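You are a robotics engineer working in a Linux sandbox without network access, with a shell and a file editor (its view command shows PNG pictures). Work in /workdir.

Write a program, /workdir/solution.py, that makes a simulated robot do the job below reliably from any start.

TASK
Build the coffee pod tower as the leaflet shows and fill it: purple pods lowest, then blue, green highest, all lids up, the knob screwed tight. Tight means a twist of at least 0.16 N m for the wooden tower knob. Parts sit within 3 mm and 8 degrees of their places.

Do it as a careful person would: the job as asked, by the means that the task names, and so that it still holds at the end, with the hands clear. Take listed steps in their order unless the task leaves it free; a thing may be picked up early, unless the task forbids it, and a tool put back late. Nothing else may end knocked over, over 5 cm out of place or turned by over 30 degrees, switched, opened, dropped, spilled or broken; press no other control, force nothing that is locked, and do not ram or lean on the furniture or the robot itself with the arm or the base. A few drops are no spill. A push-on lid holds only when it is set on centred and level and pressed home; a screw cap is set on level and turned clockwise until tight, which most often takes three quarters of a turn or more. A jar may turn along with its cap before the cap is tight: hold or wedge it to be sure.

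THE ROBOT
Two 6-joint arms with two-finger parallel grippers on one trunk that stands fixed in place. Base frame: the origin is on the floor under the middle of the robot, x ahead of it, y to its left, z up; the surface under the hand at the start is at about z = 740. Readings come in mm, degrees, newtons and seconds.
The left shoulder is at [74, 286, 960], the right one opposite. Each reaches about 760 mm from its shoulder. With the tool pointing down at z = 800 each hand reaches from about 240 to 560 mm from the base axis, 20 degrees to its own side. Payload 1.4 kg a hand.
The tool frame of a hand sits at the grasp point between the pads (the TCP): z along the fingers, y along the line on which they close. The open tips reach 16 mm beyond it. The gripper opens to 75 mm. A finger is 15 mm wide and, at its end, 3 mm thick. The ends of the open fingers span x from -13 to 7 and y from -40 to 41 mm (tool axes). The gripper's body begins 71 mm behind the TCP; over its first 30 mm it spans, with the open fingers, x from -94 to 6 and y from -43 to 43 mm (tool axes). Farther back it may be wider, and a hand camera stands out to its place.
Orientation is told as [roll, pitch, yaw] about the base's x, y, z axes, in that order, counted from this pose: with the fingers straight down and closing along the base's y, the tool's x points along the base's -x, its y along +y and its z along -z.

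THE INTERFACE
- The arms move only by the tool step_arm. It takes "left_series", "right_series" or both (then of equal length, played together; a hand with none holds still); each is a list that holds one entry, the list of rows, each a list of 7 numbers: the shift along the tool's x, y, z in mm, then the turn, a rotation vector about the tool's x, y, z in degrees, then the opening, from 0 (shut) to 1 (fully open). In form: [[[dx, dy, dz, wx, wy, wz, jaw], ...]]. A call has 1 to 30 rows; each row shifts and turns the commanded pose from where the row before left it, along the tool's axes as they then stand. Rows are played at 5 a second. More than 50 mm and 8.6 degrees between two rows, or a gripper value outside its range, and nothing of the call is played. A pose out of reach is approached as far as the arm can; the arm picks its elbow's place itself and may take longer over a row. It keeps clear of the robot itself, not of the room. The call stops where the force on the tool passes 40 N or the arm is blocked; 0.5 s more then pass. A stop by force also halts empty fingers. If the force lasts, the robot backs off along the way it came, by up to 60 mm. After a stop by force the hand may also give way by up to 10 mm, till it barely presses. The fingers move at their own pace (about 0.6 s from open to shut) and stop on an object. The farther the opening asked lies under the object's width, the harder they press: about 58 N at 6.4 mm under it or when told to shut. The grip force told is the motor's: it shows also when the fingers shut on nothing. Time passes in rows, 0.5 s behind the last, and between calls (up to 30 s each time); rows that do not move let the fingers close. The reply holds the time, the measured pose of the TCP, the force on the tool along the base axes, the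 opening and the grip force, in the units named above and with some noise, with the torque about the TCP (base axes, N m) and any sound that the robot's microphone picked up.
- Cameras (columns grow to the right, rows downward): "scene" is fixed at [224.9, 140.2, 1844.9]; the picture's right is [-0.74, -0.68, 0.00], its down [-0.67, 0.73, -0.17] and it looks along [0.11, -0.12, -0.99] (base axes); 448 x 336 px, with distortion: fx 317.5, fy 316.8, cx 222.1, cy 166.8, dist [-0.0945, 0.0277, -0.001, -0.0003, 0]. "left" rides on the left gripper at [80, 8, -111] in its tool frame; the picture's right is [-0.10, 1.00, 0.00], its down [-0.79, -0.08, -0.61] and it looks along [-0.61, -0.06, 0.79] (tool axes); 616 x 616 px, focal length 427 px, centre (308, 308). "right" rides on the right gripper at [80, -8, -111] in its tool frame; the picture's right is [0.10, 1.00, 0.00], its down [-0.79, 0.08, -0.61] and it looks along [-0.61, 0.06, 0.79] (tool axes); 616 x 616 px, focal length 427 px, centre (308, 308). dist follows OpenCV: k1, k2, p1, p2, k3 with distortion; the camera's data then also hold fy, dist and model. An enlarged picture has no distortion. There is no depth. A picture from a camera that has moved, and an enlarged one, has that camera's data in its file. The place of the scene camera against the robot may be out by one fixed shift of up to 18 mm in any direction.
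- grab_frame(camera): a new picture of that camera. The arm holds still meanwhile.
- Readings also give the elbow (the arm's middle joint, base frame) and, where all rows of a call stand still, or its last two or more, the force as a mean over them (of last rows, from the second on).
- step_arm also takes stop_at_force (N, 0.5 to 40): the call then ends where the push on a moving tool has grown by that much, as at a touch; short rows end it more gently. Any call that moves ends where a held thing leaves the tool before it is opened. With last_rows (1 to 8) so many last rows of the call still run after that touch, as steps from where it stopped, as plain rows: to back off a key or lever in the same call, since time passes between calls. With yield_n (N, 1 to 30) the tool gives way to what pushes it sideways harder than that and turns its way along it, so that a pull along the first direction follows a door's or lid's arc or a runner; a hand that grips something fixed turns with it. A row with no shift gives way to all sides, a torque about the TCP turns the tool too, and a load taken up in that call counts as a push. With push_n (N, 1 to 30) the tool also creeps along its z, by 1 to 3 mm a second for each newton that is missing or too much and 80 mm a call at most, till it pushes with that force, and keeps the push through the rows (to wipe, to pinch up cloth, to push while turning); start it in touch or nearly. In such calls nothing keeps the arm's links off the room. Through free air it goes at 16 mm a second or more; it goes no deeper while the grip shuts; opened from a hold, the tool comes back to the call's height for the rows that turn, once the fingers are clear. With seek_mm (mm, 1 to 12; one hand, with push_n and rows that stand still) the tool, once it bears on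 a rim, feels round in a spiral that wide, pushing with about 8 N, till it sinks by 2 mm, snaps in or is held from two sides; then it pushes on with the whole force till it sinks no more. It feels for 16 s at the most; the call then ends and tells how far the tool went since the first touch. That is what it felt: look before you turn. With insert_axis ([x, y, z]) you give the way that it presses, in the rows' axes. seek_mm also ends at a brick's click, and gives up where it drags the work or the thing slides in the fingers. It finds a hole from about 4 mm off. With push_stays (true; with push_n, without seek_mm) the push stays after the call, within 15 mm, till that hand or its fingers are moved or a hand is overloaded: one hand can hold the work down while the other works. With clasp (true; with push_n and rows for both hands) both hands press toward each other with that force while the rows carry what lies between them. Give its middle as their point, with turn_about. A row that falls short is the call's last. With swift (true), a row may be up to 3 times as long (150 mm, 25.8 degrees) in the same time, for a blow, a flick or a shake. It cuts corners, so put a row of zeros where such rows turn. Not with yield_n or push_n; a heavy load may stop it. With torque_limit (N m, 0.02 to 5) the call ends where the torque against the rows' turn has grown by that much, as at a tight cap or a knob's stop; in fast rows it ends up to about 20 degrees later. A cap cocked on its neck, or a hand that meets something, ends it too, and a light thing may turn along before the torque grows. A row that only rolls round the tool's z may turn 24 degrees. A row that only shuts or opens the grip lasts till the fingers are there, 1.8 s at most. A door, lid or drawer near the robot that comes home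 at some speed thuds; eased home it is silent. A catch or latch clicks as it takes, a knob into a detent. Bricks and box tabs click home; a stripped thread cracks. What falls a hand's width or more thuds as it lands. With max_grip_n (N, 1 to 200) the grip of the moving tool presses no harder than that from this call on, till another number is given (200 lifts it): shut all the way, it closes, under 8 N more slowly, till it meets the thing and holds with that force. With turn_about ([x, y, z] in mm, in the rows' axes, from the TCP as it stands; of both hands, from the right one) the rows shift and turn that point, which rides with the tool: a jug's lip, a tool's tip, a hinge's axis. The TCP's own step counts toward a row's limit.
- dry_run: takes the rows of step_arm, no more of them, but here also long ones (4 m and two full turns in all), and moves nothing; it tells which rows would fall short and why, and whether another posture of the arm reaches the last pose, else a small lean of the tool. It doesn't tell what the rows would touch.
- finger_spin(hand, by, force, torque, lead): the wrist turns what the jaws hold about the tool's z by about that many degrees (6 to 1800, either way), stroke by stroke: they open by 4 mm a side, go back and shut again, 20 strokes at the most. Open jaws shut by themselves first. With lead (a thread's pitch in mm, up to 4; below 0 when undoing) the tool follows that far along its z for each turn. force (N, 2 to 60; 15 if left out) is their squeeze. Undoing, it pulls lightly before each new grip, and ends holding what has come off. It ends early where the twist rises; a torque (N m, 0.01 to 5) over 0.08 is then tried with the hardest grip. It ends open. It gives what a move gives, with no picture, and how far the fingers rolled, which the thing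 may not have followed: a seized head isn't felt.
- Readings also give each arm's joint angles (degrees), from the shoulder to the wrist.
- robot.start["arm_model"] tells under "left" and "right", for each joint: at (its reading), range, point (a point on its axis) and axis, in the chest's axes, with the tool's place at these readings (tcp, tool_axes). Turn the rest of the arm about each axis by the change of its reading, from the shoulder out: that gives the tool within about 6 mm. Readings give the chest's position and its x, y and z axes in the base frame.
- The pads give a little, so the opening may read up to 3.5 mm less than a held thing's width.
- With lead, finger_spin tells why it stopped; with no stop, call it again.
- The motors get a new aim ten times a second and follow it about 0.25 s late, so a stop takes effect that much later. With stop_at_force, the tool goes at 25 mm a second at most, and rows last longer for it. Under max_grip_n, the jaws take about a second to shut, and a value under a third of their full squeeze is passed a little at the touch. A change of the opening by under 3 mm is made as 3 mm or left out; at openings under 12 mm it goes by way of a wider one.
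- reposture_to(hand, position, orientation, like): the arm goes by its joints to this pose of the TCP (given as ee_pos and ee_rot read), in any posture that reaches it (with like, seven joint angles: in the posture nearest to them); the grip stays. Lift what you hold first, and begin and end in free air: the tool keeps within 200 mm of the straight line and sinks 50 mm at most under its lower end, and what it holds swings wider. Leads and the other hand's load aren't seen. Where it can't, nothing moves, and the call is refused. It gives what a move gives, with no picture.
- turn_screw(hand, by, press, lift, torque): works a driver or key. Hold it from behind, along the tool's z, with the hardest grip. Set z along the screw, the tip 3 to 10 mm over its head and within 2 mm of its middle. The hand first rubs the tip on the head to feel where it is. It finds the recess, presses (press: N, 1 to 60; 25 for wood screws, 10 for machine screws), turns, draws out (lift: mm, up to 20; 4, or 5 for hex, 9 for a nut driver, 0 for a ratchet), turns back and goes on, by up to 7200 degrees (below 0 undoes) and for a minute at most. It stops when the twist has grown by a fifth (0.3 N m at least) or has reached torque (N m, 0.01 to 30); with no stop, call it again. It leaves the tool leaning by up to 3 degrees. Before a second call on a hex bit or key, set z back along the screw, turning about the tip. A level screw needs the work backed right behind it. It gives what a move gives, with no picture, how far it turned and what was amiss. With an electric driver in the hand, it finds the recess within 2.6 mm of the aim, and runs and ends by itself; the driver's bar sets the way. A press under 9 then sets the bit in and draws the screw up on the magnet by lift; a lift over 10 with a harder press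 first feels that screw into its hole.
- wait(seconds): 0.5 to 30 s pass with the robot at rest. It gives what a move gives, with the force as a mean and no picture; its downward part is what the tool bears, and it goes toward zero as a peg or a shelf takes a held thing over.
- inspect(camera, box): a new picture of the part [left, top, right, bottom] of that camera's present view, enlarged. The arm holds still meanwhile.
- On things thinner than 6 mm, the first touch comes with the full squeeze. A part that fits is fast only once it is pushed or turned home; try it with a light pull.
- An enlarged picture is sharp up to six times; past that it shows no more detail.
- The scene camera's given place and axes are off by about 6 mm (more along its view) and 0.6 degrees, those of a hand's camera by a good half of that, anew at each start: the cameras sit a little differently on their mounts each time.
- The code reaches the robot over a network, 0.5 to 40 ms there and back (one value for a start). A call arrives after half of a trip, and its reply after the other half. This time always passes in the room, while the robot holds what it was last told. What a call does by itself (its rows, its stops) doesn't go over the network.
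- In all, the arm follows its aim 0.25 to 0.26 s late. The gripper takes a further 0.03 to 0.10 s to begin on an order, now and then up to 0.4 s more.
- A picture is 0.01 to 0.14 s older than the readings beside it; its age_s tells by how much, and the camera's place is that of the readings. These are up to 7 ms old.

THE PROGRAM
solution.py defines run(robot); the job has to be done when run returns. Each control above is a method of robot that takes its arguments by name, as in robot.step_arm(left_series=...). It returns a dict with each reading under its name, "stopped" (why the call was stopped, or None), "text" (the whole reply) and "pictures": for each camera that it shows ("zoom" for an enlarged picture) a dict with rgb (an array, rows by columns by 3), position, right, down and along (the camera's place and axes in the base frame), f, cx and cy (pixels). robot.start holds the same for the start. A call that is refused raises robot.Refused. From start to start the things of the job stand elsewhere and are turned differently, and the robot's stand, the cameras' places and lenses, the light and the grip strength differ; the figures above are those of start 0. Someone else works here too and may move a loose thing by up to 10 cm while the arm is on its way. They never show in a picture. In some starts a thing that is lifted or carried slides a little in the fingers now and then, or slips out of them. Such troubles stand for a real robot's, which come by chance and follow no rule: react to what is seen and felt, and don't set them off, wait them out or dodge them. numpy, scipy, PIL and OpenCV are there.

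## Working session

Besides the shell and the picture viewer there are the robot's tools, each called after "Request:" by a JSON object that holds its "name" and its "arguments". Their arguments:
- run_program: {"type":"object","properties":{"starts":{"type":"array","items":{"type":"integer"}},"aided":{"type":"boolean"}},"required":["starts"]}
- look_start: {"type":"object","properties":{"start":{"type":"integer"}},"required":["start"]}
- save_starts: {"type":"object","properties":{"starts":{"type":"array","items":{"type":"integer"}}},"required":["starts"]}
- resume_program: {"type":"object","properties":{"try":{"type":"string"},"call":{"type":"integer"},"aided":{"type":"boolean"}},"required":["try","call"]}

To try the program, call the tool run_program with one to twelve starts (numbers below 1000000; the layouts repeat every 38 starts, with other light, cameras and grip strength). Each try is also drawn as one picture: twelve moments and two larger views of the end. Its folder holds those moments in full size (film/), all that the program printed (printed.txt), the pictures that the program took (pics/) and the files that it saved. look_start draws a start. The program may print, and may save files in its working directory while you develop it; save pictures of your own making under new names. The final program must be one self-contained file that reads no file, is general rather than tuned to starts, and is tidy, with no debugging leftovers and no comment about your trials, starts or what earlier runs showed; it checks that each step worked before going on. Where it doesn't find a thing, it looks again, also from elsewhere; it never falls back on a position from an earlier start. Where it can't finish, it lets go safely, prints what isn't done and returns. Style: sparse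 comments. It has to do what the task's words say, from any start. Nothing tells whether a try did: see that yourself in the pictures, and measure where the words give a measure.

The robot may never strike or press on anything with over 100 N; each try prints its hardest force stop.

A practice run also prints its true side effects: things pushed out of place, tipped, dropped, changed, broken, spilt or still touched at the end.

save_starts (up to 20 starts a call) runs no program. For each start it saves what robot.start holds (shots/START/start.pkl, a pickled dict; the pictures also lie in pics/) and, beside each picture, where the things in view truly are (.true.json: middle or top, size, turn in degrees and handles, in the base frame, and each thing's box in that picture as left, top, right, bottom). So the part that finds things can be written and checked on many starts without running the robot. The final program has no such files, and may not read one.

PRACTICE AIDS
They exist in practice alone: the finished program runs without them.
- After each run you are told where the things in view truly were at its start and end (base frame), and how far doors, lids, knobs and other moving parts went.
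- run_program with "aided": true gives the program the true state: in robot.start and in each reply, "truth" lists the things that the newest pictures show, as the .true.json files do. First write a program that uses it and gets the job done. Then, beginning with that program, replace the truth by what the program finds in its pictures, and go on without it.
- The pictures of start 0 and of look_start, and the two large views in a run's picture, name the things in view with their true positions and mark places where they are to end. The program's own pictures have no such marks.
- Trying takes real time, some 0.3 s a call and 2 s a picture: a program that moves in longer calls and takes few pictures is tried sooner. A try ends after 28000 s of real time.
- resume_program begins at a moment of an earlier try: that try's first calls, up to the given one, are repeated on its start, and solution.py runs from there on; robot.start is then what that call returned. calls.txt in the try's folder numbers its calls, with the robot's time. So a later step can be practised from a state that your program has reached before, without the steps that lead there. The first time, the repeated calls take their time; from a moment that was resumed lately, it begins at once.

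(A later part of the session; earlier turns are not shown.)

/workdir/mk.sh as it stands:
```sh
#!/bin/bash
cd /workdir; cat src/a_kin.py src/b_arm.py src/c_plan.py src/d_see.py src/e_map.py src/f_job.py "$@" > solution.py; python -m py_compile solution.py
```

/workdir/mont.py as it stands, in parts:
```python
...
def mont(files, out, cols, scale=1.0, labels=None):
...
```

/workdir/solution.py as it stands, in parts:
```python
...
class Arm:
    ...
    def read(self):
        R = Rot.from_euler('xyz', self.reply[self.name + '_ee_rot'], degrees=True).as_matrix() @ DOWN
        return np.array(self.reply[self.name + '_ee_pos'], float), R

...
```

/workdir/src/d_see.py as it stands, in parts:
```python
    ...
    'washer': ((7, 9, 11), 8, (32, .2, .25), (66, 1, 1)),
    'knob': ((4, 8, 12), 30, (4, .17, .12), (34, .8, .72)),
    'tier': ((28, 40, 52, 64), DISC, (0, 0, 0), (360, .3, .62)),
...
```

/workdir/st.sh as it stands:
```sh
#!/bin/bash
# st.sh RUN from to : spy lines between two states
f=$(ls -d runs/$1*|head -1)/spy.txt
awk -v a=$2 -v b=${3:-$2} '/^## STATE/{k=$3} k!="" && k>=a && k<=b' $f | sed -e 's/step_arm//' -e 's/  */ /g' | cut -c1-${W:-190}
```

```bash
cd /workdir && sed -i "s/(34, .8, .72)/(34, .8, .78)/" src/d_see.py && python res.py 039_start46 8; for s in 47:42 48:3 48:5 48:34 50:29 50:31; do echo == $s; ./st.sh 039_start${s%:*} ${s#*:} | grep "^##" | grep -v "sink\|gauge\|align" | cut -c1-170 | tail -7; done
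```

```text
039_start46 call 445 3
== 47:42
## > put (left, (<sleeve [416.5 142.3 902. ] lean 0.0 yaw 66.1>), True)
## > exact (left, [ 415.4 142.9 1019.1 -30. -19.7], <sleeve [416.5 142.3 902. ] lean 0.0 yaw 66.1>, True)
## > sight (left, [ 415.4 142.9 1019.1 -30. -19.7], <sleeve [416.5 142.3 902. ] lean 0.0 yaw 66.1>)
## ! sight Trouble('stopped in row 6 (left hand): the held thing left the tool; the commanded pose is now the measured one')
## ! exact Trouble('stopped in row 6 (left hand): the held thing left the tool; the commanded pose is now the measured one')
## ! put Trouble('stopped in row 6 (left hand): the held thing left the tool; the commanded pose is now the measured one')
## ! add Trouble('stopped in row 6 (left hand): the held thing left the tool; the commanded pose is now the measured one')
== 48:3
## > take (plan(5.8 left <tier [435.2 342.1 743.7] lean 0.1 yaw -88.6> [ 0.7 338.5 763.5 30.6 -40. ] (3, (7, 0, 16), 56, 200, 44.2)))
## view 57 [ 5. 374. 837.1 16.4 -10. ]
## view 58 [ 0.6 338.2 813.5 30.6 -40. ]
## follow <tier [438. 345. 744.1] lean 1.2 yaw -85.7> moved [3. 3.6 0.4] seen 0.98 share 0.07
## follow <tier [429.7 335.6 750.1] lean 0.4 yaw -87.3> moved [-5.4 -5.8 6.4] seen 0.97 share 0.11
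## ! take Trouble('the tier is not where it was')
## ! add Trouble('the tier is not where it was')
== 48:5
## > put (left, (<tier [417.9 147.7 756. ] lean 0.0 yaw 66.0>), True)
## > exact (left, [ 370.4 129.8 1004.5 366.4 -40.6], <tier [417.9 147.7 756. ] lean 0.0 yaw 66.0>, True)
## > sight (left, [ 370.4 129.8 1004.5 366.4 -40.6], <tier [417.9 147.7 756. ] lean 0.0 yaw 66.0>)
## ! sight Trouble('stopped in row 5 (left hand): the held thing left the tool; the commanded pose is now the measured one')
## ! exact Trouble('stopped in row 5 (left hand): the held thing left the tool; the commanded pose is now the measured one')
## ! put Trouble('stopped in row 5 (left hand): the held thing left the tool; the commanded pose is now the measured one')
## ! add Trouble('stopped in row 5 (left hand): the held thing left the tool; the commanded pose is now the measured one')
== 48:34
## > take (plan(10.6 right <sleeve [ 552.5 -144.2 743. ] lean 0.1 yaw -0.1> [ 17.6 513.2 779.8 -7.6 -40. ] (33, (0, 0, 5), 36, 15, 19.1)))
## view 128 [ 18.4 510.4 840.9 14.2 -10. ]
## view 129 [ 17.5 516.6 828.4 -7.5 -40. ]
## follow <sleeve [ 555.1 -143.9 741.8] lean 0.3 yaw -0.1> moved [-0.9 -0.2 0.2] seen 0.84 share 0.71
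## > put (right, (<sleeve [417.5 147.2 840. ] lean 0.0 yaw 66.5>), True)
## ! put Trouble('the sleeve cannot be set down')
## ! add Trouble('the sleeve cannot be set down')
== 50:29
## > add (sleeve)
## > take (plan(7.6 left <sleeve [ 348.8 -232.7 742.9] lean 0.2 yaw -0.0> [-61.6 602.9 779.8 1.6 -40. ] (33, (0, 0, 5), 36, 15, 19.1)))
## view 106 [-62.1 576.3 837.4 0.5 -30. ]
## follow <sleeve [ 346.9 -233.2 741.6] lean 0.1 yaw -0.0> moved [-1.9 -0.4 -1.3] seen 1.00 share 0.19
## follow <sleeve [ 346.9 -233.4 740.7] lean 0.1 yaw -0.0> moved [-1.9 -0.7 -2.3] seen 1.00 share 0.38
## ! take Trouble('the sleeve is not where it was')
## ! add Trouble('the sleeve is not where it was')
== 50:31
## > add (sleeve)
## > take (plan(7.9 left <sleeve [ 347.8 -235.4 742. ] lean 0.1 yaw 0.0> [-61.6 605.1 778.8 -28.4 -40. ] (33, (0, 0, 5), 36, 15, 19.1)))
## view 108 [-60.6 548.4 862.2 -16.1 -30. ]
## follow <sleeve [ 348.6 -235.2 741.4] lean 0.2 yaw 0.0> moved [ 0.8 0.2 -0.6] seen 1.00 share 0.24
## follow <sleeve [ 348.3 -233.9 740.8] lean 0.1 yaw 0.0> moved [ 0.5 1.6 -1.2] seen 1.00 share 0.38
## ! take Trouble('the sleeve is not where it was')
## ! add Trouble('the sleeve is not where it was')
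```

Request:
{"name": "resume_program", "arguments": {"try": "039_start46", "call": 445, "aided": true}}

```text
start 46: the program ran to its end; ended at 2720 s after 1609 calls; force stops 0; side effects: none; picture: runs/040_start46/film.png
truly, at the start (base frame, mm): pod tower foot middle [443.0, 246.0, 851.0], turned -91.0 degrees; black tier middle [497.0, 603.0, 755.0], turned -88.0 degrees; purple pod middle [308.0, 259.0, 762.0], turned -36.0 degrees; purple pod middle [386.0, 12.0, 766.0], turned -20.0 degrees; purple pod middle [386.0, -146.0, 766.0], turned 50.0 degrees; purple pod middle [465.0, -67.0, 766.0], turned 120.0 degrees; chrome sleeve middle [543.0, 63.0, 764.0], turned -90.0 degrees; black tier middle [504.0, 432.0, 755.0], turned -88.0 degrees; blue pod middle [307.0, -67.0, 766.0], turned -65.0 degrees; blue pod middle [353.0, 108.0, 766.0], turned 70.0 degrees; blue pod middle [465.0, 12.0, 766.0], turned 75.0 degrees; blue pod middle [488.0, -224.0, 762.0], turned -157.0 degrees; chrome sleeve middle [311.0, -228.0, 760.0], turned -118.0 degrees; black tier middle [332.0, 425.0, 755.0], turned -88.0 degrees; green pod middle [307.0, 12.0, 766.0], turned -40.0 degrees; green pod middle [307.0, -146.0, 766.0], turned 30.0 degrees
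truly, at the end (base frame, mm): pod tower foot middle [381.0, 249.0, 851.0], turned -99.0 degrees; black tier middle [381.0, 250.0, 891.0], turned -99.0 degrees; purple pod middle [342.0, 220.0, 782.0], turned 82.0 degrees; black tier middle [381.0, 250.0, 767.0], turned -99.0 degrees; blue pod middle [353.0, 290.0, 844.0], turned 75.0 degrees; blue pod middle [342.0, 221.0, 844.0], turned -137.0 degrees; chrome sleeve middle [381.0, 249.0, 922.0], turned -59.0 degrees; black tier middle [381.0, 249.0, 829.0], turned -99.0 degrees; green pod middle [351.0, 290.0, 906.0], turned -31.0 degrees; green pod middle [340.0, 221.0, 906.0], turned 104.0 degrees; green pod middle [422.0, 278.0, 906.0], turned 180.0 degrees; green pod middle [411.0, 209.0, 906.0], turned -110.0 degrees; brass collar middle [381.0, 249.0, 946.0], turned -173.0 degrees; wooden tower knob middle [381.0, 249.0, 966.0], turned -170.0 degrees; ginger tin middle [385.0, -485.0, 778.0], turned -95.0 degrees; paprika tin middle [390.0, -580.0, 778.0], turned -86.0 degrees
[state 0 tower 3 call 449 view 1] Trying again: the purple pod is not where it was
[state 2 tower 3 call 495 view 12] Trying again: the purple pod is not held properly
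[state 18 tower 5 call 878 view 63] Trying again: the purple pod did not go in
calls 2054 views 164 time 2720.3 cpu 314 tower 21
```

```bash
cd /workdir && ./mk.sh && cp -r src src_040 && python - <<'E'
import ast,re
s=open('solution.py').read(); t=ast.parse(s)
names=[n.name for n in ast.walk(t) if isinstance(n,(ast.FunctionDef,ast.ClassDef))]
names+=[x.id for n in t.body if isinstance(n,ast.Assign) for x in ast.walk(n) if isinstance(x,ast.Name) and isinstance(x.ctx,ast.Store)]
names+=[a.asname or a.name for n in t.body if isinstance(n,(ast.Import,ast.ImportFrom)) for a in n.names]
print([n for n in set(names) if len(re.findall(r'\b'+n+r'\b',s))<2])
print(len(s.splitlines()),max(map(len,s.splitlines())), 'truth' in s, 'open(' in s, 'pickle' in s)
E
grep -n "#" solution.py | cut -c1-170
```

```text
['__str__']
2121 159 False False False
108:    # Joint offsets, base shift, base tilt, camera shift, camera turn, sag of joints 2 to 5.
240:            # Friction alone can swallow part of a long step; a short one tells.
280:# Outlines as (radius, height) from the bottom up.
541:# The fingers' red, green and blue in a picture without a colour cast.
547:# Radius and height of the circle by which each kind is spotted.
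549:# Circles on which a kind's colour is read, and its range of hue, saturation and value.
558:# How far a fit may shift (mm) and turn (degrees) a thing that stands on the table.
564:# The same for a thing that lies anyhow: when it's first seen, and later on.
1207:# How a part is held: the height on it, the tool's point there, opening, force, the part's width and the tool's tilts.
1216:# A part that is only shifted on the table may be taken with more tilts.
1218:# A fallen part is taken across its axis with a tilt that leaves room to swing it up.
1230:# Bearing, radius, twist and tilt of the first pictures, all taken from above the post.
1233:# Outward and sideways shifts by which a part feels for its hole.
1235:# Outward shifts, sideways shifts and twists that ease a part over the post's taper, and tips that free it where it jams.
1238:# How a load may have sunk, tipped and turned in the fingers.
1240:# How far a seated part may seem to be aside, too high and tipped.
1242:# How far a fit may shift and turn a part that has been put in.
1300:        # A part that has been let go, dropped or missed is unseen till a picture shows it again.
1308:    # What is known
1362:    # Moving and looking
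1511:    # Planning
1521:            # The post ends in the hand before a sleeve is down; from there the sleeve slides.
1584:    # Handling
1649:            # Right over the post, the camera would see little more than its tip.
1833:            # A picture tells least about the distance along its line of sight.
1837:                # A tier has play on the post, so its turn tells nothing of the post's.
1866:    # The foot
1903:            # The arm may count as blocked when the foot lands.
1938:    # The steps
```

Request:
{"name": "run_program", "arguments": {"starts": [51,52,53,54,55,56,57,58,59,60,61,62]}}

```text
start 51: the program ran to its end; ended at 2295 s after 2007 calls; force stops 0; side effects: none; picture: runs/041_start51/film.png
truly, at the start (base frame, mm): pod tower foot middle [537.0, 92.0, 851.0], turned -89.0 degrees; black tier middle [561.0, 458.0, 755.0], turned -90.0 degrees; purple pod middle [368.0, 142.0, 762.0], turned -117.0 degrees; purple pod middle [436.0, -138.0, 766.0], turned -20.0 degrees; purple pod middle [603.0, -298.0, 766.0], turned -164.0 degrees; purple pod middle [395.0, -375.0, 762.0], turned -90.0 degrees; chrome sleeve middle [593.0, -87.0, 764.0], turned -90.0 degrees; black tier middle [561.0, 286.0, 755.0], turned -90.0 degrees; blue pod middle [357.0, -217.0, 766.0], turned -65.0 degrees; blue pod middle [436.0, -39.0, 766.0], turned 127.0 degrees; blue pod middle [515.0, -138.0, 766.0], turned 75.0 degrees; blue pod middle [483.0, -370.0, 762.0], turned -15.0 degrees; chrome sleeve middle [558.0, -200.0, 764.0], turned -29.0 degrees; black tier middle [389.0, 286.0, 755.0], turned -90.0 degrees; green pod middle [357.0, -138.0, 766.0], turned -40.0 degrees; green pod middle [357.0, -296.0, 766.0],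 turned 30.0 degrees
truly, at the end (base frame, mm): pod tower foot middle [413.0, 97.0, 851.0], turned -121.0 degrees; black tier middle [413.0, 97.0, 891.0], turned -120.0 degrees; chrome sleeve middle [412.0, 97.0, 922.0], turned -50.0 degrees; black tier middle [413.0, 97.0, 829.0], turned -125.0 degrees; blue pod middle [364.0, 90.0, 844.0], turned -85.0 degrees; black tier middle [413.0, 97.0, 767.0], turned -120.0 degrees; green pod middle [365.0, 85.0, 906.0], turned -21.0 degrees; green pod middle [401.0, 145.0, 906.0], turned 8.0 degrees; green pod middle [461.0, 109.0, 906.0], turned 129.0 degrees; green pod middle [426.0, 49.0, 906.0], turned 128.0 degrees; brass collar middle [413.0, 97.0, 946.0], turned -124.0 degrees; wooden tower knob middle [413.0, 97.0, 966.0], turned 105.0 degrees; ginger tin middle [435.0, -635.0, 778.0], turned -95.0 degrees; tier tray middle [475.0, 372.0, 746.0], turned -90.0 degrees

start 52: the program ran to its end; ended at 1984 s after 1697 calls; force stops 0; side effects: none; picture: runs/041_start52/film.png
truly, at the start (base frame, mm): pod tower foot middle [503.0, 182.0, 851.0], turned -92.0 degrees; black tier middle [486.0, 538.0, 755.0], turned -91.0 degrees; purple pod middle [304.0, 202.0, 762.0], turned -113.0 degrees; purple pod middle [386.0, -38.0, 766.0], turned -20.0 degrees; purple pod middle [386.0, -196.0, 766.0], turned 50.0 degrees; purple pod middle [465.0, -117.0, 766.0], turned 120.0 degrees; chrome sleeve middle [543.0, 13.0, 764.0], turned -90.0 degrees; black tier middle [483.0, 366.0, 755.0], turned -91.0 degrees; blue pod middle [307.0, -117.0, 766.0], turned -65.0 degrees; blue pod middle [372.0, 64.0, 766.0], turned 45.0 degrees; blue pod middle [465.0, -38.0, 766.0], turned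 75.0 degrees; blue pod middle [479.0, -272.0, 762.0], turned -23.0 degrees; chrome sleeve middle [539.0, -227.0, 764.0], turned -146.0 degrees; black tier middle [311.0, 368.0, 755.0], turned -91.0 degrees; green pod middle [307.0, -38.0, 766.0], turned -40.0 degrees; green pod middle [276.0, -272.0, 762.0], turned -43.0 degrees
truly, at the end (base frame, mm): black tier middle [411.0, 192.0, 829.0], turned 161.0 degrees; blue pod middle [367.0, 169.0, 844.0], turned 133.0 degrees; blue pod middle [389.0, 236.0, 844.0], turned -21.0 degrees; chrome sleeve middle [411.0, 192.0, 922.0], turned -76.0 degrees; black tier middle [411.0, 192.0, 891.0], turned -111.0 degrees; green pod middle [366.0, 172.0, 906.0], turned 19.0 degrees; green pod middle [456.0, 212.0, 906.0], turned 61.0 degrees; green pod middle [391.0, 238.0, 906.0], turned -79.0 degrees; green pod middle [432.0, 147.0, 906.0], turned 168.0 degrees; brass collar middle [411.0, 192.0, 946.0], turned 26.0 degrees; wooden tower knob middle [411.0, 192.0, 966.0], turned 29.0 degrees; ginger tin middle [385.0, -535.0, 778.0], turned -95.0 degrees; tier tray middle [399.0, 453.0, 746.0], turned -91.0 degrees; paprika tin middle [390.0, -630.0, 778.0], turned -86.0 degrees; nutmeg tin middle [465.0, -535.0, 778.0], turned -84.0 degrees; oregano tin middle [470.0, -630.0, 778.0], turned -93.0 degrees

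start 53: the program ran to its end; ended at 2106 s after 1757 calls; force stops 0; side effects: none; picture: runs/041_start53/film.png
truly, at the start (base frame, mm): pod tower foot middle [593.0, 95.0, 851.0], turned -84.0 degrees; black tier middle [611.0, 458.0, 755.0], turned -90.0 degrees; purple pod middle [415.0, 16.0, 762.0], turned -132.0 degrees; purple pod middle [479.0, -134.0, 766.0], turned -19.0 degrees; purple pod middle [481.0, -292.0, 766.0], turned 51.0 degrees; purple pod middle [559.0, -213.0, 766.0], turned 121.0 degrees; chrome sleeve middle [636.0, -82.0, 764.0], turned -89.0 degrees; black tier middle [611.0, 286.0, 755.0], turned -90.0 degrees; blue pod middle [401.0, -214.0, 766.0], turned -64.0 degrees; blue pod middle [407.0, 148.0, 762.0], turned 146.0 degrees; blue pod middle [558.0, -134.0, 766.0], turned 76.0 degrees; blue pod middle [560.0, -292.0, 766.0], turned 146.0 degrees; chrome sleeve middle [622.0, -213.0, 764.0], turned 144.0 degrees; black tier middle [439.0, 286.0, 755.0], turned -90.0 degrees; green pod middle [400.0, -135.0, 766.0], turned -39.0 degrees; green pod middle [402.0, -293.0, 766.0], turned 31.0 degrees
truly, at the end (base frame, mm): pod tower foot middle [415.0, 99.0, 851.0], turned -119.0 degrees; black tier middle [415.0, 99.0, 891.0], turned -121.0 degrees; purple pod middle [369.0, 85.0, 782.0], turned -112.0 degrees; purple pod middle [429.0, 50.0, 782.0], turned -90.0 degrees; chrome sleeve middle [415.0, 99.0, 922.0], turned -71.0 degrees; black tier middle [415.0, 99.0, 829.0], turned -30.0 degrees; blue pod middle [367.0, 86.0, 844.0], turned -86.0 degrees; blue pod middle [428.0, 51.0, 844.0], turned 144.0 degrees; blue pod middle [404.0, 147.0, 844.0], turned -175.0 degrees; black tier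 middle [416.0, 99.0, 767.0], turned -119.0 degrees; green pod middle [367.0, 87.0, 906.0], turned -29.0 degrees; green pod middle [404.0, 148.0, 906.0], turned 100.0 degrees; green pod middle [427.0, 51.0, 906.0], turned -170.0 degrees; green pod middle [465.0, 111.0, 906.0], turned 161.0 degrees; brass collar middle [415.0, 99.0, 946.0], turned 17.0 degrees; wooden tower knob middle [415.0, 99.0, 966.0], turned 173.0 degrees
Trying again: the blue pod is not where it was
Trying again: the sleeve is not where it was

start 54: the program ran to its end; ended at 2041 s after 1786 calls; force stops 0; side effects: none; picture: runs/041_start54/film.png
truly, at the start (base frame, mm): pod tower foot middle [572.0, 196.0, 851.0], turned -88.0 degrees; black tier middle [611.0, 558.0, 755.0], turned -90.0 degrees; purple pod middle [416.0, 228.0, 762.0], turned 147.0 degrees; purple pod middle [486.0, -38.0, 766.0], turned -20.0 degrees; purple pod middle [486.0, -196.0, 766.0], turned 50.0 degrees; purple pod middle [644.0, -62.0, 766.0], turned 112.0 degrees; chrome sleeve middle [643.0, 13.0, 764.0], turned -90.0 degrees; black tier middle [611.0, 386.0, 755.0], turned -90.0 degrees; blue pod middle [407.0, -117.0, 766.0], turned -65.0 degrees; blue pod middle [462.0, 65.0, 766.0], turned 30.0 degrees; blue pod middle [565.0, -38.0, 766.0], turned 75.0 degrees; blue pod middle [650.0, -186.0, 766.0], turned -164.0 degrees; chrome sleeve middle [521.0, -267.0, 760.0], turned -151.0 degrees; black tier middle [439.0, 386.0, 755.0], turned -90.0 degrees; green pod middle [407.0, -38.0, 766.0], turned -40.0 degrees; green pod middle [387.0, -197.0, 766.0], turned -158.0 degrees
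truly, at the end (base frame, mm): pod tower foot middle [423.0, 199.0, 851.0], turned -106.0 degrees; black tier middle [423.0, 199.0, 891.0], turned -106.0 degrees; purple pod middle [380.0, 175.0, 782.0], turned 49.0 degrees; black tier middle [423.0, 199.0, 829.0], turned -106.0 degrees; blue pod middle [380.0, 175.0, 844.0], turned 0.0 degrees; blue pod middle [399.0, 242.0, 844.0], turned 70.0 degrees; black tier middle [423.0, 198.0, 767.0], turned -107.0 degrees; green pod middle [447.0, 156.0, 906.0], turned -20.0 degrees; green pod middle [467.0, 224.0, 906.0], turned -68.0 degrees; green pod middle [379.0, 175.0, 906.0], turned 120.0 degrees; green pod middle [400.0, 242.0, 906.0], turned 150.0 degrees; chrome sleeve middle [423.0, 199.0, 922.0], turned -122.0 degrees; brass collar middle [423.0, 199.0, 946.0], turned 82.0 degrees; wooden tower knob middle [423.0, 199.0, 966.0], turned -131.0 degrees; ginger tin middle [485.0, -535.0, 778.0], turned -95.0 degrees; paprika tin middle [490.0, -630.0, 778.0], turned -86.0 degrees

start 55: the program ran to its end; ended at 2255 s after 1835 calls; force stops 0; side effects: none; picture: runs/041_start55/film.png
truly, at the start (base frame, mm): pod tower foot middle [460.0, 151.0, 851.0], turned -81.0 degrees; black tier middle [511.0, 508.0, 755.0], turned -90.0 degrees; purple pod middle [359.0, 13.0, 766.0], turned -97.0 degrees; purple pod middle [372.0, -85.0, 766.0], turned -19.0 degrees; purple pod middle [376.0, -243.0, 766.0], turned 51.0 degrees; purple pod middle [453.0, -162.0, 766.0], turned 121.0 degrees; chrome sleeve middle [528.0, -30.0, 764.0], turned -89.0 degrees; black tier middle [511.0, 336.0, 755.0], turned -90.0 degrees; blue pod middle [295.0, -165.0, 766.0], turned -64.0 degrees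; blue pod middle [298.0, 180.0, 762.0], turned 127.0 degrees; blue pod middle [451.0, -83.0, 766.0], turned 76.0 degrees; blue pod middle [467.0, -308.0, 762.0], turned -131.0 degrees; chrome sleeve middle [550.0, -94.0, 764.0], turned 47.0 degrees; black tier middle [339.0, 336.0, 755.0], turned -90.0 degrees; green pod middle [293.0, -86.0, 766.0], turned -39.0 degrees; green pod middle [267.0, -313.0, 762.0], turned 32.0 degrees
truly, at the end (base frame, mm): pod tower foot middle [412.0, 148.0, 851.0], turned -114.0 degrees; black tier middle [412.0, 148.0, 891.0], turned -119.0 degrees; purple pod middle [366.0, 132.0, 782.0], turned 27.0 degrees; black tier middle [412.0, 148.0, 767.0], turned -115.0 degrees; blue pod middle [396.0, 195.0, 844.0], turned -83.0 degrees; blue pod middle [367.0, 130.0, 844.0], turned 56.0 degrees; black tier middle [413.0, 148.0, 829.0], turned 156.0 degrees; green pod middle [365.0, 135.0, 906.0], turned 28.0 degrees; green pod middle [399.0, 195.0, 906.0], turned 121.0 degrees; green pod middle [461.0, 162.0, 906.0], turned -173.0 degrees; green pod middle [427.0, 100.0, 906.0], turned 158.0 degrees; chrome sleeve middle [412.0, 148.0, 922.0], turned 89.0 degrees; brass collar middle [412.0, 148.0, 946.0], turned 172.0 degrees; wooden tower knob middle [412.0, 148.0, 966.0], turned -68.0 degrees; ginger tin middle [385.0, -585.0, 778.0], turned -95.0 degrees; tier tray middle [425.0, 422.0, 746.0], turned -90.0 degrees
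Trying again: stopped in row 4 (left hand): the held thing left the tool; the commanded pose is now the measured one
Trying again: stopped in row 4 (left hand): the held thing left the tool; the commanded pose is now the measured one
Trying again: the green pod did not go in
Trying again: stopped in row 8 (right hand): the held thing left the tool; the commanded pose is now the measured one

start 56: the program ran to its end; ended at 1976 s after 1634 calls; force stops 0; side effects: none; picture: runs/041_start56/film.png
truly, at the start (base frame, mm): pod tower foot middle [390.0, 89.0, 851.0], turned -87.0 degrees; black tier middle [452.0, 444.0, 755.0], turned -90.0 degrees; purple pod middle [251.0, 118.0, 762.0], turned -166.0 degrees; purple pod middle [336.0, -138.0, 766.0], turned -20.0 degrees; purple pod middle [366.0, -317.0, 766.0], turned 115.0 degrees; purple pod middle [415.0, -217.0, 766.0], turned 120.0 degrees; chrome sleeve middle [493.0, -87.0, 764.0], turned -90.0 degrees; black tier middle [453.0, 272.0, 755.0], turned -90.0 degrees; blue pod middle [257.0, -217.0, 766.0], turned -65.0 degrees; blue pod middle [305.0, -39.0, 766.0], turned -81.0 degrees; blue pod middle [415.0, -138.0, 766.0], turned 75.0 degrees; blue pod middle [488.0, -383.0, 762.0], turned -12.0 degrees; chrome sleeve middle [507.0, -193.0, 764.0], turned 33.0 degrees; black tier middle [281.0, 271.0, 755.0], turned -90.0 degrees; green pod middle [257.0, -138.0, 766.0], turned -40.0 degrees; green pod middle [257.0, -296.0, 766.0], turned 30.0 degrees
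truly, at the end (base frame, mm): pod tower foot middle [418.0, 95.0, 851.0], turned -121.0 degrees; black tier middle [418.0, 96.0, 829.0], turned 149.0 degrees; purple pod middle [370.0, 82.0, 782.0], turned 99.0 degrees; black tier middle [418.0, 96.0, 767.0], turned 150.0 degrees; blue pod middle [406.0, 144.0, 844.0], turned -55.0 degrees; blue pod middle [369.0, 85.0, 844.0], turned 45.0 degrees; black tier middle [418.0, 96.0, 891.0], turned -121.0 degrees; green pod middle [467.0, 109.0, 906.0], turned 29.0 degrees; green pod middle [430.0, 48.0, 906.0], turned 40.0 degrees; green pod middle [369.0, 85.0, 906.0], turned 109.0 degrees; green pod middle [406.0, 145.0, 906.0], turned 152.0 degrees; chrome sleeve middle [418.0, 95.0, 922.0], turned -83.0 degrees; brass collar middle [418.0, 95.0, 946.0], turned -167.0 degrees; wooden tower knob middle [418.0, 95.0, 966.0], turned -74.0 degrees; ginger tin middle [335.0, -635.0, 778.0], turned -95.0 degrees; tier tray middle [366.0, 358.0, 746.0], turned -90.0 degrees
Trying again: stopped in row 4 (left hand): the held thing left the tool; the commanded pose is now the measured one

start 57: the program ran to its end; ended at 2280 s after 1980 calls; force stops 0; side effects: none; picture: runs/041_start57/film.png
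truly, at the start (base frame, mm): pod tower foot middle [517.0, 136.0, 851.0], turned 88.0 degrees; black tier middle [561.0, 508.0, 755.0], turned -90.0 degrees; purple pod middle [351.0, 103.0, 762.0], turned 59.0 degrees; purple pod middle [436.0, -88.0, 766.0], turned -20.0 degrees; purple pod middle [436.0, -246.0, 766.0], turned 50.0 degrees; purple pod middle [515.0, -167.0, 766.0], turned 120.0 degrees; chrome sleeve middle [593.0, -37.0, 764.0], turned -90.0 degrees; black tier middle [561.0, 336.0, 755.0], turned -90.0 degrees; blue pod middle [357.0, -167.0, 766.0], turned -65.0 degrees; blue pod middle [383.0, 190.0, 762.0], turned -115.0 degrees; blue pod middle [515.0, -88.0, 766.0], turned 75.0 degrees; blue pod middle [604.0, -326.0, 762.0], turned -100.0 degrees; chrome sleeve middle [522.0, -255.0, 764.0], turned 117.0 degrees; black tier middle [389.0, 336.0, 755.0], turned -90.0 degrees; green pod middle [357.0, -88.0, 766.0], turned -40.0 degrees; green pod middle [334.0, -249.0, 766.0], turned 65.0 degrees
truly, at the end (base frame, mm): pod tower foot middle [392.0, 151.0, 851.0], turned 66.0 degrees; black tier middle [392.0, 151.0, 891.0], turned -114.0 degrees; purple pod middle [437.0, 170.0, 782.0], turned 79.0 degrees; purple pod middle [346.0, 133.0, 782.0], turned 29.0 degrees; purple pod middle [374.0, 198.0, 782.0], turned 40.0 degrees; chrome sleeve middle [391.0, 151.0, 922.0], turned -52.0 degrees; black tier middle [391.0, 152.0, 829.0], turned -115.0 degrees; blue pod middle [345.0, 136.0, 844.0], turned -65.0 degrees; blue pod middle [438.0, 170.0, 844.0], turned -97.0 degrees; blue pod middle [375.0, 198.0, 844.0], turned -122.0 degrees; black tier middle [392.0, 152.0, 767.0], turned -114.0 degrees; green pod middle [439.0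, 169.0, 906.0], turned -1.0 degrees; green pod middle [411.0, 104.0, 906.0], turned 100.0 degrees; green pod middle [346.0, 133.0, 906.0], turned 128.0 degrees; green pod middle [374.0, 197.0, 906.0], turned 149.0 degrees; brass collar middle [392.0, 151.0, 946.0], turned 142.0 degrees
Trying again: a pose is out of reach

start 58: the program ran to its end; ended at 2103 s after 1780 calls; force stops 0; side effects: none; picture: runs/041_start58/film.png
truly, at the start (base frame, mm): pod tower foot middle [498.0, 241.0, 851.0], turned -88.0 degrees; black tier middle [554.0, 598.0, 755.0], turned -89.0 degrees; purple pod middle [450.0, 101.0, 766.0], turned 88.0 degrees; purple pod middle [436.0, 12.0, 766.0], turned -20.0 degrees; purple pod middle [436.0, -146.0, 766.0], turned 50.0 degrees; purple pod middle [522.0, -96.0, 766.0], turned 121.0 degrees; chrome sleeve middle [593.0, 63.0, 764.0], turned -90.0 degrees; black tier middle [557.0, 426.0, 755.0], turned -89.0 degrees; blue pod middle [360.0, -144.0, 766.0], turned -96.0 degrees; blue pod middle [346.0, 259.0, 762.0], turned -79.0 degrees; blue pod middle [515.0, 12.0, 766.0], turned 75.0 degrees; blue pod middle [426.0, -226.0, 762.0], turned 171.0 degrees; chrome sleeve middle [604.0, -74.0, 764.0], turned 63.0 degrees; black tier middle [385.0, 424.0, 755.0], turned -89.0 degrees; green pod middle [357.0, 12.0, 766.0], turned -40.0 degrees; green pod middle [513.0, -212.0, 762.0], turned 87.0 degrees
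truly, at the end (base frame, mm): pod tower foot middle [394.0, 247.0, 851.0], turned -99.0 degrees; black tier middle [394.0, 247.0, 891.0], turned -102.0 degrees; purple pod middle [354.0, 218.0, 782.0], turned 50.0 degrees; black tier middle [395.0, 247.0, 829.0], turned -99.0 degrees; blue pod middle [366.0, 288.0, 844.0], turned -85.0 degrees; blue pod middle [354.0, 219.0, 844.0], turned 124.0 degrees; chrome sleeve middle [394.0, 247.0, 922.0], turned 113.0 degrees; black tier middle [394.0, 247.0, 767.0], turned -99.0 degrees; green pod middle [422.0, 204.0, 906.0], turned 20.0 degrees; green pod middle [353.0, 220.0, 906.0], turned 127.0 degrees; green pod middle [436.0, 275.0, 906.0], turned 170.0 degrees; green pod middle [366.0, 288.0, 906.0], turned -119.0 degrees; brass collar middle [394.0, 247.0, 946.0], turned -135.0 degrees; wooden tower knob middle [394.0, 247.0, 966.0], turned -123.0 degrees; ginger tin middle [435.0, -485.0, 778.0], turned -95.0 degrees; paprika tin middle [440.0, -580.0, 778.0], turned -86.0 degrees

start 59: the program ran to its end; ended at 2160 s after 1856 calls; force stops 0; side effects: none; picture: runs/041_start59/film.png
truly, at the start (base frame, mm): pod tower foot middle [487.0, 106.0, 851.0], turned -94.0 degrees; black tier middle [511.0, 458.0, 755.0], turned -90.0 degrees; purple pod middle [328.0, 129.0, 762.0], turned 61.0 degrees; purple pod middle [386.0, -138.0, 766.0], turned -20.0 degrees; purple pod middle [386.0, -296.0, 766.0], turned 50.0 degrees; purple pod middle [535.0, -239.0, 766.0], turned 79.0 degrees; chrome sleeve middle [543.0, -87.0, 764.0], turned -90.0 degrees; black tier middle [511.0, 286.0, 755.0], turned -90.0 degrees; blue pod middle [307.0, -217.0, 766.0], turned -65.0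 degrees; blue pod middle [327.0, 8.0, 762.0], turned -40.0 degrees; blue pod middle [465.0, -138.0, 766.0], turned 75.0 degrees; blue pod middle [481.0, -368.0, 762.0], turned 55.0 degrees; chrome sleeve middle [550.0, -328.0, 764.0], turned -76.0 degrees; black tier middle [339.0, 286.0, 755.0], turned -90.0 degrees; green pod middle [307.0, -138.0, 766.0], turned -40.0 degrees; green pod middle [307.0, -296.0, 766.0], turned 30.0 degrees
truly, at the end (base frame, mm): pod tower foot middle [416.0, 94.0, 851.0], turned -120.0 degrees; black tier middle [416.0, 95.0, 829.0], turned -122.0 degrees; purple pod middle [369.0, 83.0, 782.0], turned -41.0 degrees; purple pod middle [428.0, 46.0, 782.0], turned 138.0 degrees; black tier middle [416.0, 95.0, 767.0], turned -121.0 degrees; blue pod middle [369.0, 84.0, 844.0], turned 44.0 degrees; blue pod middle [428.0, 46.0, 844.0], turned 164.0 degrees; chrome sleeve middle [416.0, 95.0, 922.0], turned 3.0 degrees; black tier middle [416.0, 95.0, 891.0], turned -34.0 degrees; green pod middle [368.0, 86.0, 906.0], turned 9.0 degrees; green pod middle [408.0, 144.0, 906.0], turned -170.0 degrees; green pod middle [425.0, 46.0, 906.0], turned -171.0 degrees; green pod middle [465.0, 104.0, 906.0], turned 114.0 degrees; brass collar middle [416.0, 94.0, 946.0], turned 133.0 degrees; wooden tower knob middle [416.0, 94.0, 966.0], turned 138.0 degrees; ginger tin middle [385.0, -635.0, 778.0], turned -95.0 degrees

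start 60: the program ran to its end; ended at 2186 s after 1808 calls; force stops 0; side effects: none; picture: runs/041_start60/film.png
truly, at the start (base frame, mm): pod tower foot middle [522.0, 89.0, 851.0], turned -88.0 degrees; black tier middle [561.0, 458.0, 755.0], turned -90.0 degrees; purple pod middle [534.0, -56.0, 766.0], turned 65.0 degrees; purple pod middle [436.0, -138.0, 766.0], turned -20.0 degrees; purple pod middle [436.0, -296.0, 766.0], turned 50.0 degrees; purple pod middle [515.0, -217.0, 766.0], turned 120.0 degrees; chrome sleeve middle [593.0, -87.0, 764.0], turned -90.0 degrees; black tier middle [561.0, 286.0, 755.0], turned -90.0 degrees; blue pod middle [357.0, -217.0, 766.0], turned -65.0 degrees; blue pod middle [382.0, 103.0, 762.0], turned -107.0 degrees; blue pod middle [515.0, -138.0, 766.0], turned 75.0 degrees; blue pod middle [515.0, -296.0, 766.0], turned 145.0 degrees; chrome sleeve middle [578.0, -322.0, 764.0], turned 67.0 degrees; black tier middle [389.0, 286.0, 755.0], turned -90.0 degrees; green pod middle [357.0, -138.0, 766.0], turned -40.0 degrees; green pod middle [361.0, -382.0, 762.0], turned -175.0 degrees
truly, at the end (base frame, mm): pod tower foot middle [405.0, 95.0, 851.0], turned -120.0 degrees; black tier middle [406.0, 95.0, 891.0], turned -123.0 degrees; purple pod middle [392.0, 143.0, 782.0], turned 24.0 degrees; purple pod middle [358.0, 83.0, 782.0], turned -51.0 degrees; purple pod middle [453.0, 108.0, 782.0], turned -151.0 degrees; black tier middle [405.0, 95.0, 829.0], turned -30.0 degrees; blue pod middle [357.0, 82.0, 844.0], turned -105.0 degrees; blue pod middle [393.0, 144.0, 844.0], turned 45.0 degrees; blue pod middle [452.0, 107.0, 844.0], turned -104.0 degrees; black tier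 middle [405.0, 96.0, 767.0], turned -120.0 degrees; green pod middle [357.0, 83.0, 906.0], turned -39.0 degrees; green pod middle [454.0, 106.0, 906.0], turned -164.0 degrees; green pod middle [395.0, 144.0, 906.0], turned 171.0 degrees; green pod middle [417.0, 46.0, 906.0], turned -129.0 degrees; chrome sleeve middle [405.0, 95.0, 922.0], turned -40.0 degrees; brass collar middle [405.0, 95.0, 946.0], turned -17.0 degrees

start 61: the program ran to its end; ended at 1991 s after 1679 calls; force stops 0; side effects: none; picture: runs/041_start61/film.png
truly, at the start (base frame, mm): pod tower foot middle [479.0, 155.0, 851.0], turned -85.0 degrees; black tier middle [511.0, 508.0, 755.0], turned -90.0 degrees; purple pod middle [307.0, -9.0, 766.0], turned -90.0 degrees; purple pod middle [386.0, -88.0, 766.0], turned -20.0 degrees; purple pod middle [551.0, -191.0, 766.0], turned 66.0 degrees; purple pod middle [545.0, -107.0, 766.0], turned 57.0 degrees; chrome sleeve middle [543.0, -37.0, 764.0], turned -90.0 degrees; black tier middle [511.0, 336.0, 755.0], turned -90.0 degrees; blue pod middle [287.0, -186.0, 766.0], turned 88.0 degrees; blue pod middle [296.0, 160.0, 762.0], turned -113.0 degrees; blue pod middle [465.0, -88.0, 766.0], turned 75.0 degrees; blue pod middle [521.0, -317.0, 762.0], turned -87.0 degrees; chrome sleeve middle [311.0, -272.0, 764.0], turned 33.0 degrees; black tier middle [339.0, 336.0, 755.0], turned -90.0 degrees; green pod middle [307.0, -88.0, 766.0], turned -40.0 degrees; green pod middle [425.0, -324.0, 762.0], turned 96.0 degrees
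truly, at the end (base frame, mm): pod tower foot middle [430.0, 146.0, 851.0], turned -114.0 degrees; black tier middle [430.0, 146.0, 891.0], turned -110.0 degrees; purple pod middle [385.0, 128.0, 782.0], turned 27.0 degrees; black tier middle [430.0, 147.0, 767.0], turned -114.0 degrees; blue pod middle [411.0, 192.0, 844.0], turned -103.0 degrees; blue pod middle [384.0, 128.0, 844.0], turned 86.0 degrees; chrome sleeve middle [429.0, 146.0, 922.0], turned 83.0 degrees; black tier middle [430.0, 146.0, 829.0], turned -112.0 degrees; green pod middle [476.0, 168.0, 906.0], turned 3.0 degrees; green pod middle [451.0, 102.0, 906.0], turned 176.0 degrees; green pod middle [384.0, 127.0, 906.0], turned 133.0 degrees; green pod middle [408.0, 192.0, 906.0], turned 151.0 degrees; brass collar middle [430.0, 146.0, 946.0], turned -100.0 degrees; wooden tower knob middle [430.0, 146.0, 966.0], turned -86.0 degrees; ginger tin middle [385.0, -585.0, 778.0], turned -95.0 degrees; tier tray middle [425.0, 422.0, 746.0], turned -90.0 degrees
Trying again: stopped in row 4 (left hand): the held thing left the tool; the commanded pose is now the measured one

start 62: the program ran to its end; ended at 2190 s after 1877 calls; force stops 0; side effects: none; picture: runs/041_start62/film.png
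truly, at the start (base frame, mm): pod tower foot middle [460.0, 98.0, 851.0], turned -90.0 degrees; black tier middle [496.0, 447.0, 755.0], turned -91.0 degrees; purple pod middle [324.0, 58.0, 762.0], turned 5.0 degrees; purple pod middle [386.0, -138.0, 766.0], turned -20.0 degrees; purple pod middle [386.0, -296.0, 766.0], turned 50.0 degrees; purple pod middle [465.0, -217.0, 766.0], turned 120.0 degrees; chrome sleeve middle [543.0, -87.0, 764.0], turned -90.0 degrees; black tier middle [494.0, 275.0, 755.0], turned -91.0 degrees; blue pod middle [307.0, -217.0, 766.0], turned -65.0 degrees; blue pod middle [316.0, 145.0, 762.0], turned 99.0 degrees; blue pod middle [465.0, -138.0, 766.0], turned 75.0 degrees; blue pod middle [283.0, -291.0, 766.0], turned 177.0 degrees; chrome sleeve middle [547.0, -223.0, 764.0], turned 84.0 degrees; black tier middle [322.0, 278.0, 755.0], turned -91.0 degrees; green pod middle [307.0, -138.0, 766.0], turned -40.0 degrees; green pod middle [556.0, -366.0, 762.0], turned -81.0 degrees
truly, at the end (base frame, mm): pod tower foot middle [410.0, 90.0, 851.0], turned -122.0 degrees; black tier middle [411.0, 91.0, 829.0], turned 148.0 degrees; purple pod middle [400.0, 140.0, 782.0], turned 112.0 degrees; black tier middle [411.0, 91.0, 767.0], turned -122.0 degrees; blue pod middle [362.0, 80.0, 844.0], turned 54.0 degrees; chrome sleeve middle [410.0, 91.0, 922.0], turned 153.0 degrees; black tier middle [411.0, 91.0, 891.0], turned -31.0 degrees; green pod middle [400.0, 139.0, 906.0], turned -40.0 degrees; green pod middle [459.0, 104.0, 906.0], turned -51.0 degrees; green pod middle [423.0, 43.0, 906.0], turned 44.0 degrees; green pod middle [362.0, 80.0, 906.0], turned 83.0 degrees; brass collar middle [410.0, 90.0,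 946.0], turned 73.0 degrees; wooden tower knob middle [410.0, 90.0, 966.0], turned 21.0 degrees; ginger tin middle [385.0, -635.0, 778.0], turned -95.0 degrees; tier tray middle [411.0, 362.0, 746.0], turned -91.0 degrees; paprika tin middle [390.0, -730.0, 778.0], turned -86.0 degrees
Trying again: stopped in row 4 (left hand): the held thing left the tool; the commanded pose is now the measured one
```

```bash
cd /workdir; ls runs | tail -20; ls runs/041_start57 runs/041_start57/film; ls runs/041_start57/pics | tail -8
```

```text
039_start43
039_start44
039_start46
039_start47
039_start48
039_start49
039_start50
040_start46
041_start51
041_start52
041_start53
041_start54
041_start55
041_start56
041_start57
041_start58
041_start59
041_start60
041_start61
041_start62
runs/041_start57:
calls.txt
film
film.png
pics
printed.txt
solution.py

runs/041_start57/film:
00_0s.png
01_47s.png
02_134s.png
03_225s.png
04_354s.png
05_546s.png
06_836s.png
07_1028s.png
08_1266s.png
09_1561s.png
10_1922s.png
11_2280s.png
936_right.json
936_right.png
939_right.json
939_right.png
945_right.json
945_right.png
962_right.json
962_right.png
```

View /workdir/runs/041_start57/film.png

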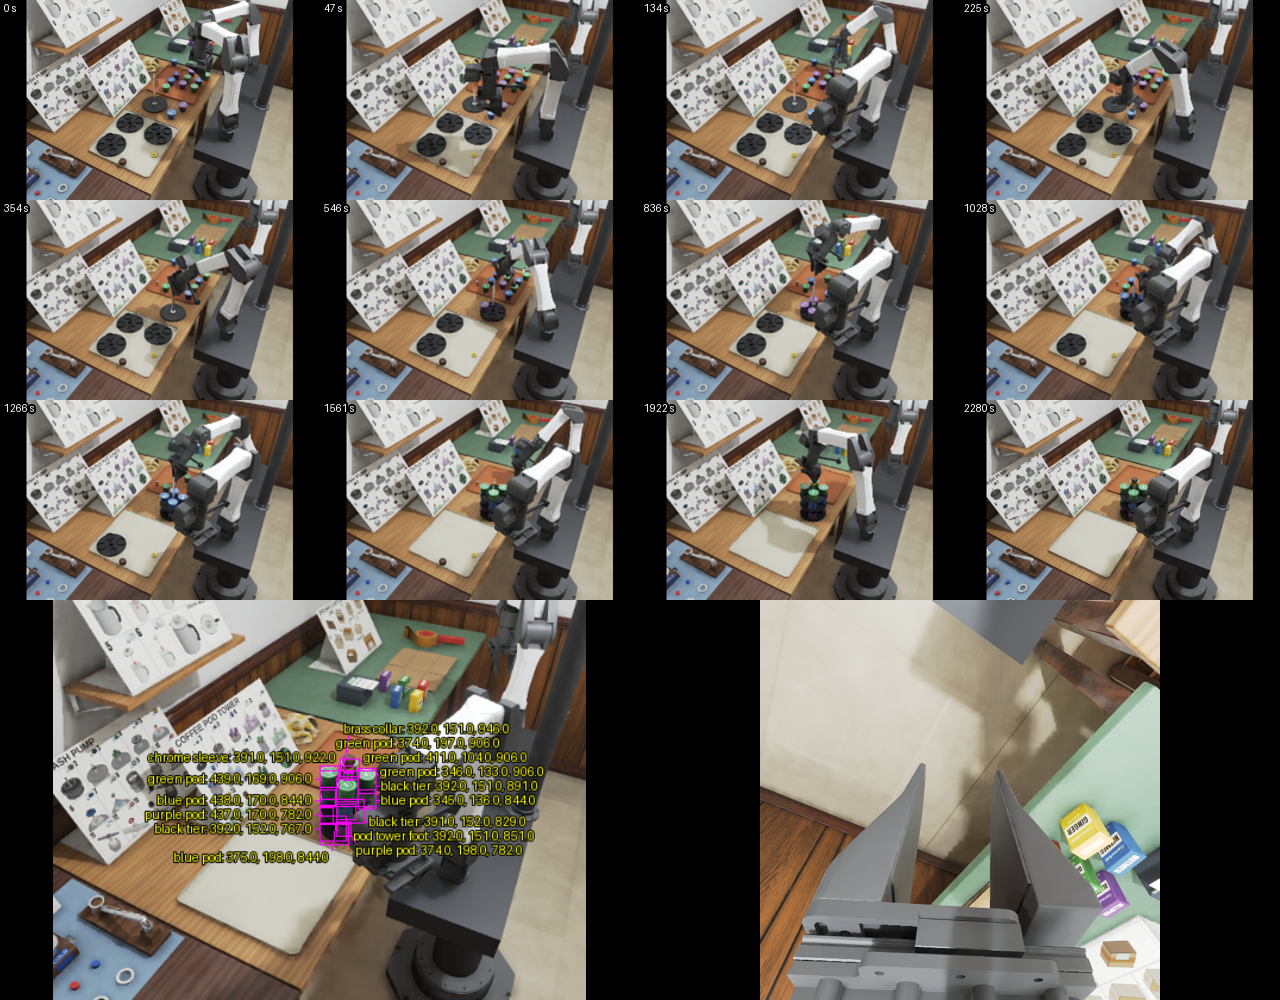

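```bash
cd /workdir; cat mont.py; for s in 51 52 53 54 55 56 57 58 59 60 61 62; do echo "== $s"; ls runs/041_start$s/film | tail -1; ls runs/041_start$s/pics | grep png | sort -n | tail -3 | tr '\n' ' '; echo; cat runs/041_start$s/printed.txt | tail -12; done; python -c "
from PIL import Image
print(Image.open('runs/041_start57/film/11_2280s.png').size)"; cmp solution.py runs/041_start57/solution.py && echo same
```

```text
import sys, cv2, numpy as np
def mont(files, out, cols, scale=1.0, labels=None):
    ims=[]
    for i,f in enumerate(files):
        im=cv2.imread(f) if isinstance(f,str) else f.copy()
        im=cv2.resize(im,None,fx=scale,fy=scale,interpolation=cv2.INTER_AREA if scale<1 else cv2.INTER_CUBIC)
        if labels: cv2.putText(im,str(labels[i]),(5,20),0,0.7,(0,0,255),2)
        ims.append(im)
    h=max(i.shape[0] for i in ims); w=max(i.shape[1] for i in ims)
    rows=(len(ims)+cols-1)//cols
    M=np.zeros((rows*h,cols*w,3),np.uint8)
    for k,im in enumerate(ims):
        M[(k//cols)*h:(k//cols)*h+im.shape[0],(k%cols)*w:(k%cols)*w+im.shape[1]]=im
    cv2.imwrite(out,M)
if __name__=='__main__':
    mont(sys.argv[4:],sys.argv[1],int(sys.argv[2]),float(sys.argv[3]),labels=[f.split('/')[-1][:-4] for f in sys.argv[4:]])
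== 51
11_2295s.png
2065_left.png 2070_left.png 2073_left.png 
== 52
11_1984s.png
1737_left.png 1755_left.png 1760_left.png 
== 53
11_2106s.png
1795_left.png 1815_left.png 1820_left.png 
Trying again: the blue pod is not where it was
Trying again: the sleeve is not where it was
== 54
11_2041s.png
1820_left.png 1845_left.png 1850_left.png 
== 55
11_2255s.png
1880_left.png 1894_left.png 1899_left.png 
Trying again: stopped in row 4 (left hand): the held thing left the tool; the commanded pose is now the measured one
Trying again: stopped in row 4 (left hand): the held thing left the tool; the commanded pose is now the measured one
Trying again: the green pod did not go in
Trying again: stopped in row 8 (right hand): the held thing left the tool; the commanded pose is now the measured one
== 56
11_1976s.png
1673_left.png 1691_left.png 1697_left.png 
Trying again: stopped in row 4 (left hand): the held thing left the tool; the commanded pose is now the measured one
== 57
11_2280s.png
2013_left.png 2041_left.png 2046_left.png 
Trying again: a pose is out of reach
== 58
11_2103s.png
1819_left.png 1838_left.png 1843_left.png 
== 59
11_2160s.png
1914_left.png 1919_left.png 1922_left.png 
== 60
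11_2186s.png
1851_left.png 1866_left.png 1871_left.png 
== 61
11_1991s.png
1718_left.png 1737_left.png 1742_left.png 
Trying again: stopped in row 4 (left hand): the held thing left the tool; the commanded pose is now the measured one
== 62
11_2190s.png
1934_left.png 1939_left.png 1942_left.png 
Trying again: stopped in row 4 (left hand): the held thing left the tool; the commanded pose is now the measured one
(640, 400)
same
```

```bash
cd /workdir; python - <<'E'
import glob,cv2
from mont import mont
S=list(range(51,63))
fs=[sorted(glob.glob(f'runs/041_start{s}/film/*.png'))[-1] for s in S]
mont(fs[:6],'/tmp/endA.png',2,1.2,labels=S[:6])
mont(fs[6:],'/tmp/endB.png',2,1.2,labels=S[6:])
import os
ls=[]
for s in S:
    p=sorted(glob.glob(f'runs/041_start{s}/pics/*.png'),key=lambda f:int(os.path.basename(f).split('_')[0]))
    ls.append(p[-1])
mont(ls,'/tmp/last.png',4,0.65,labels=S)
E
```

```text
(no output)
```

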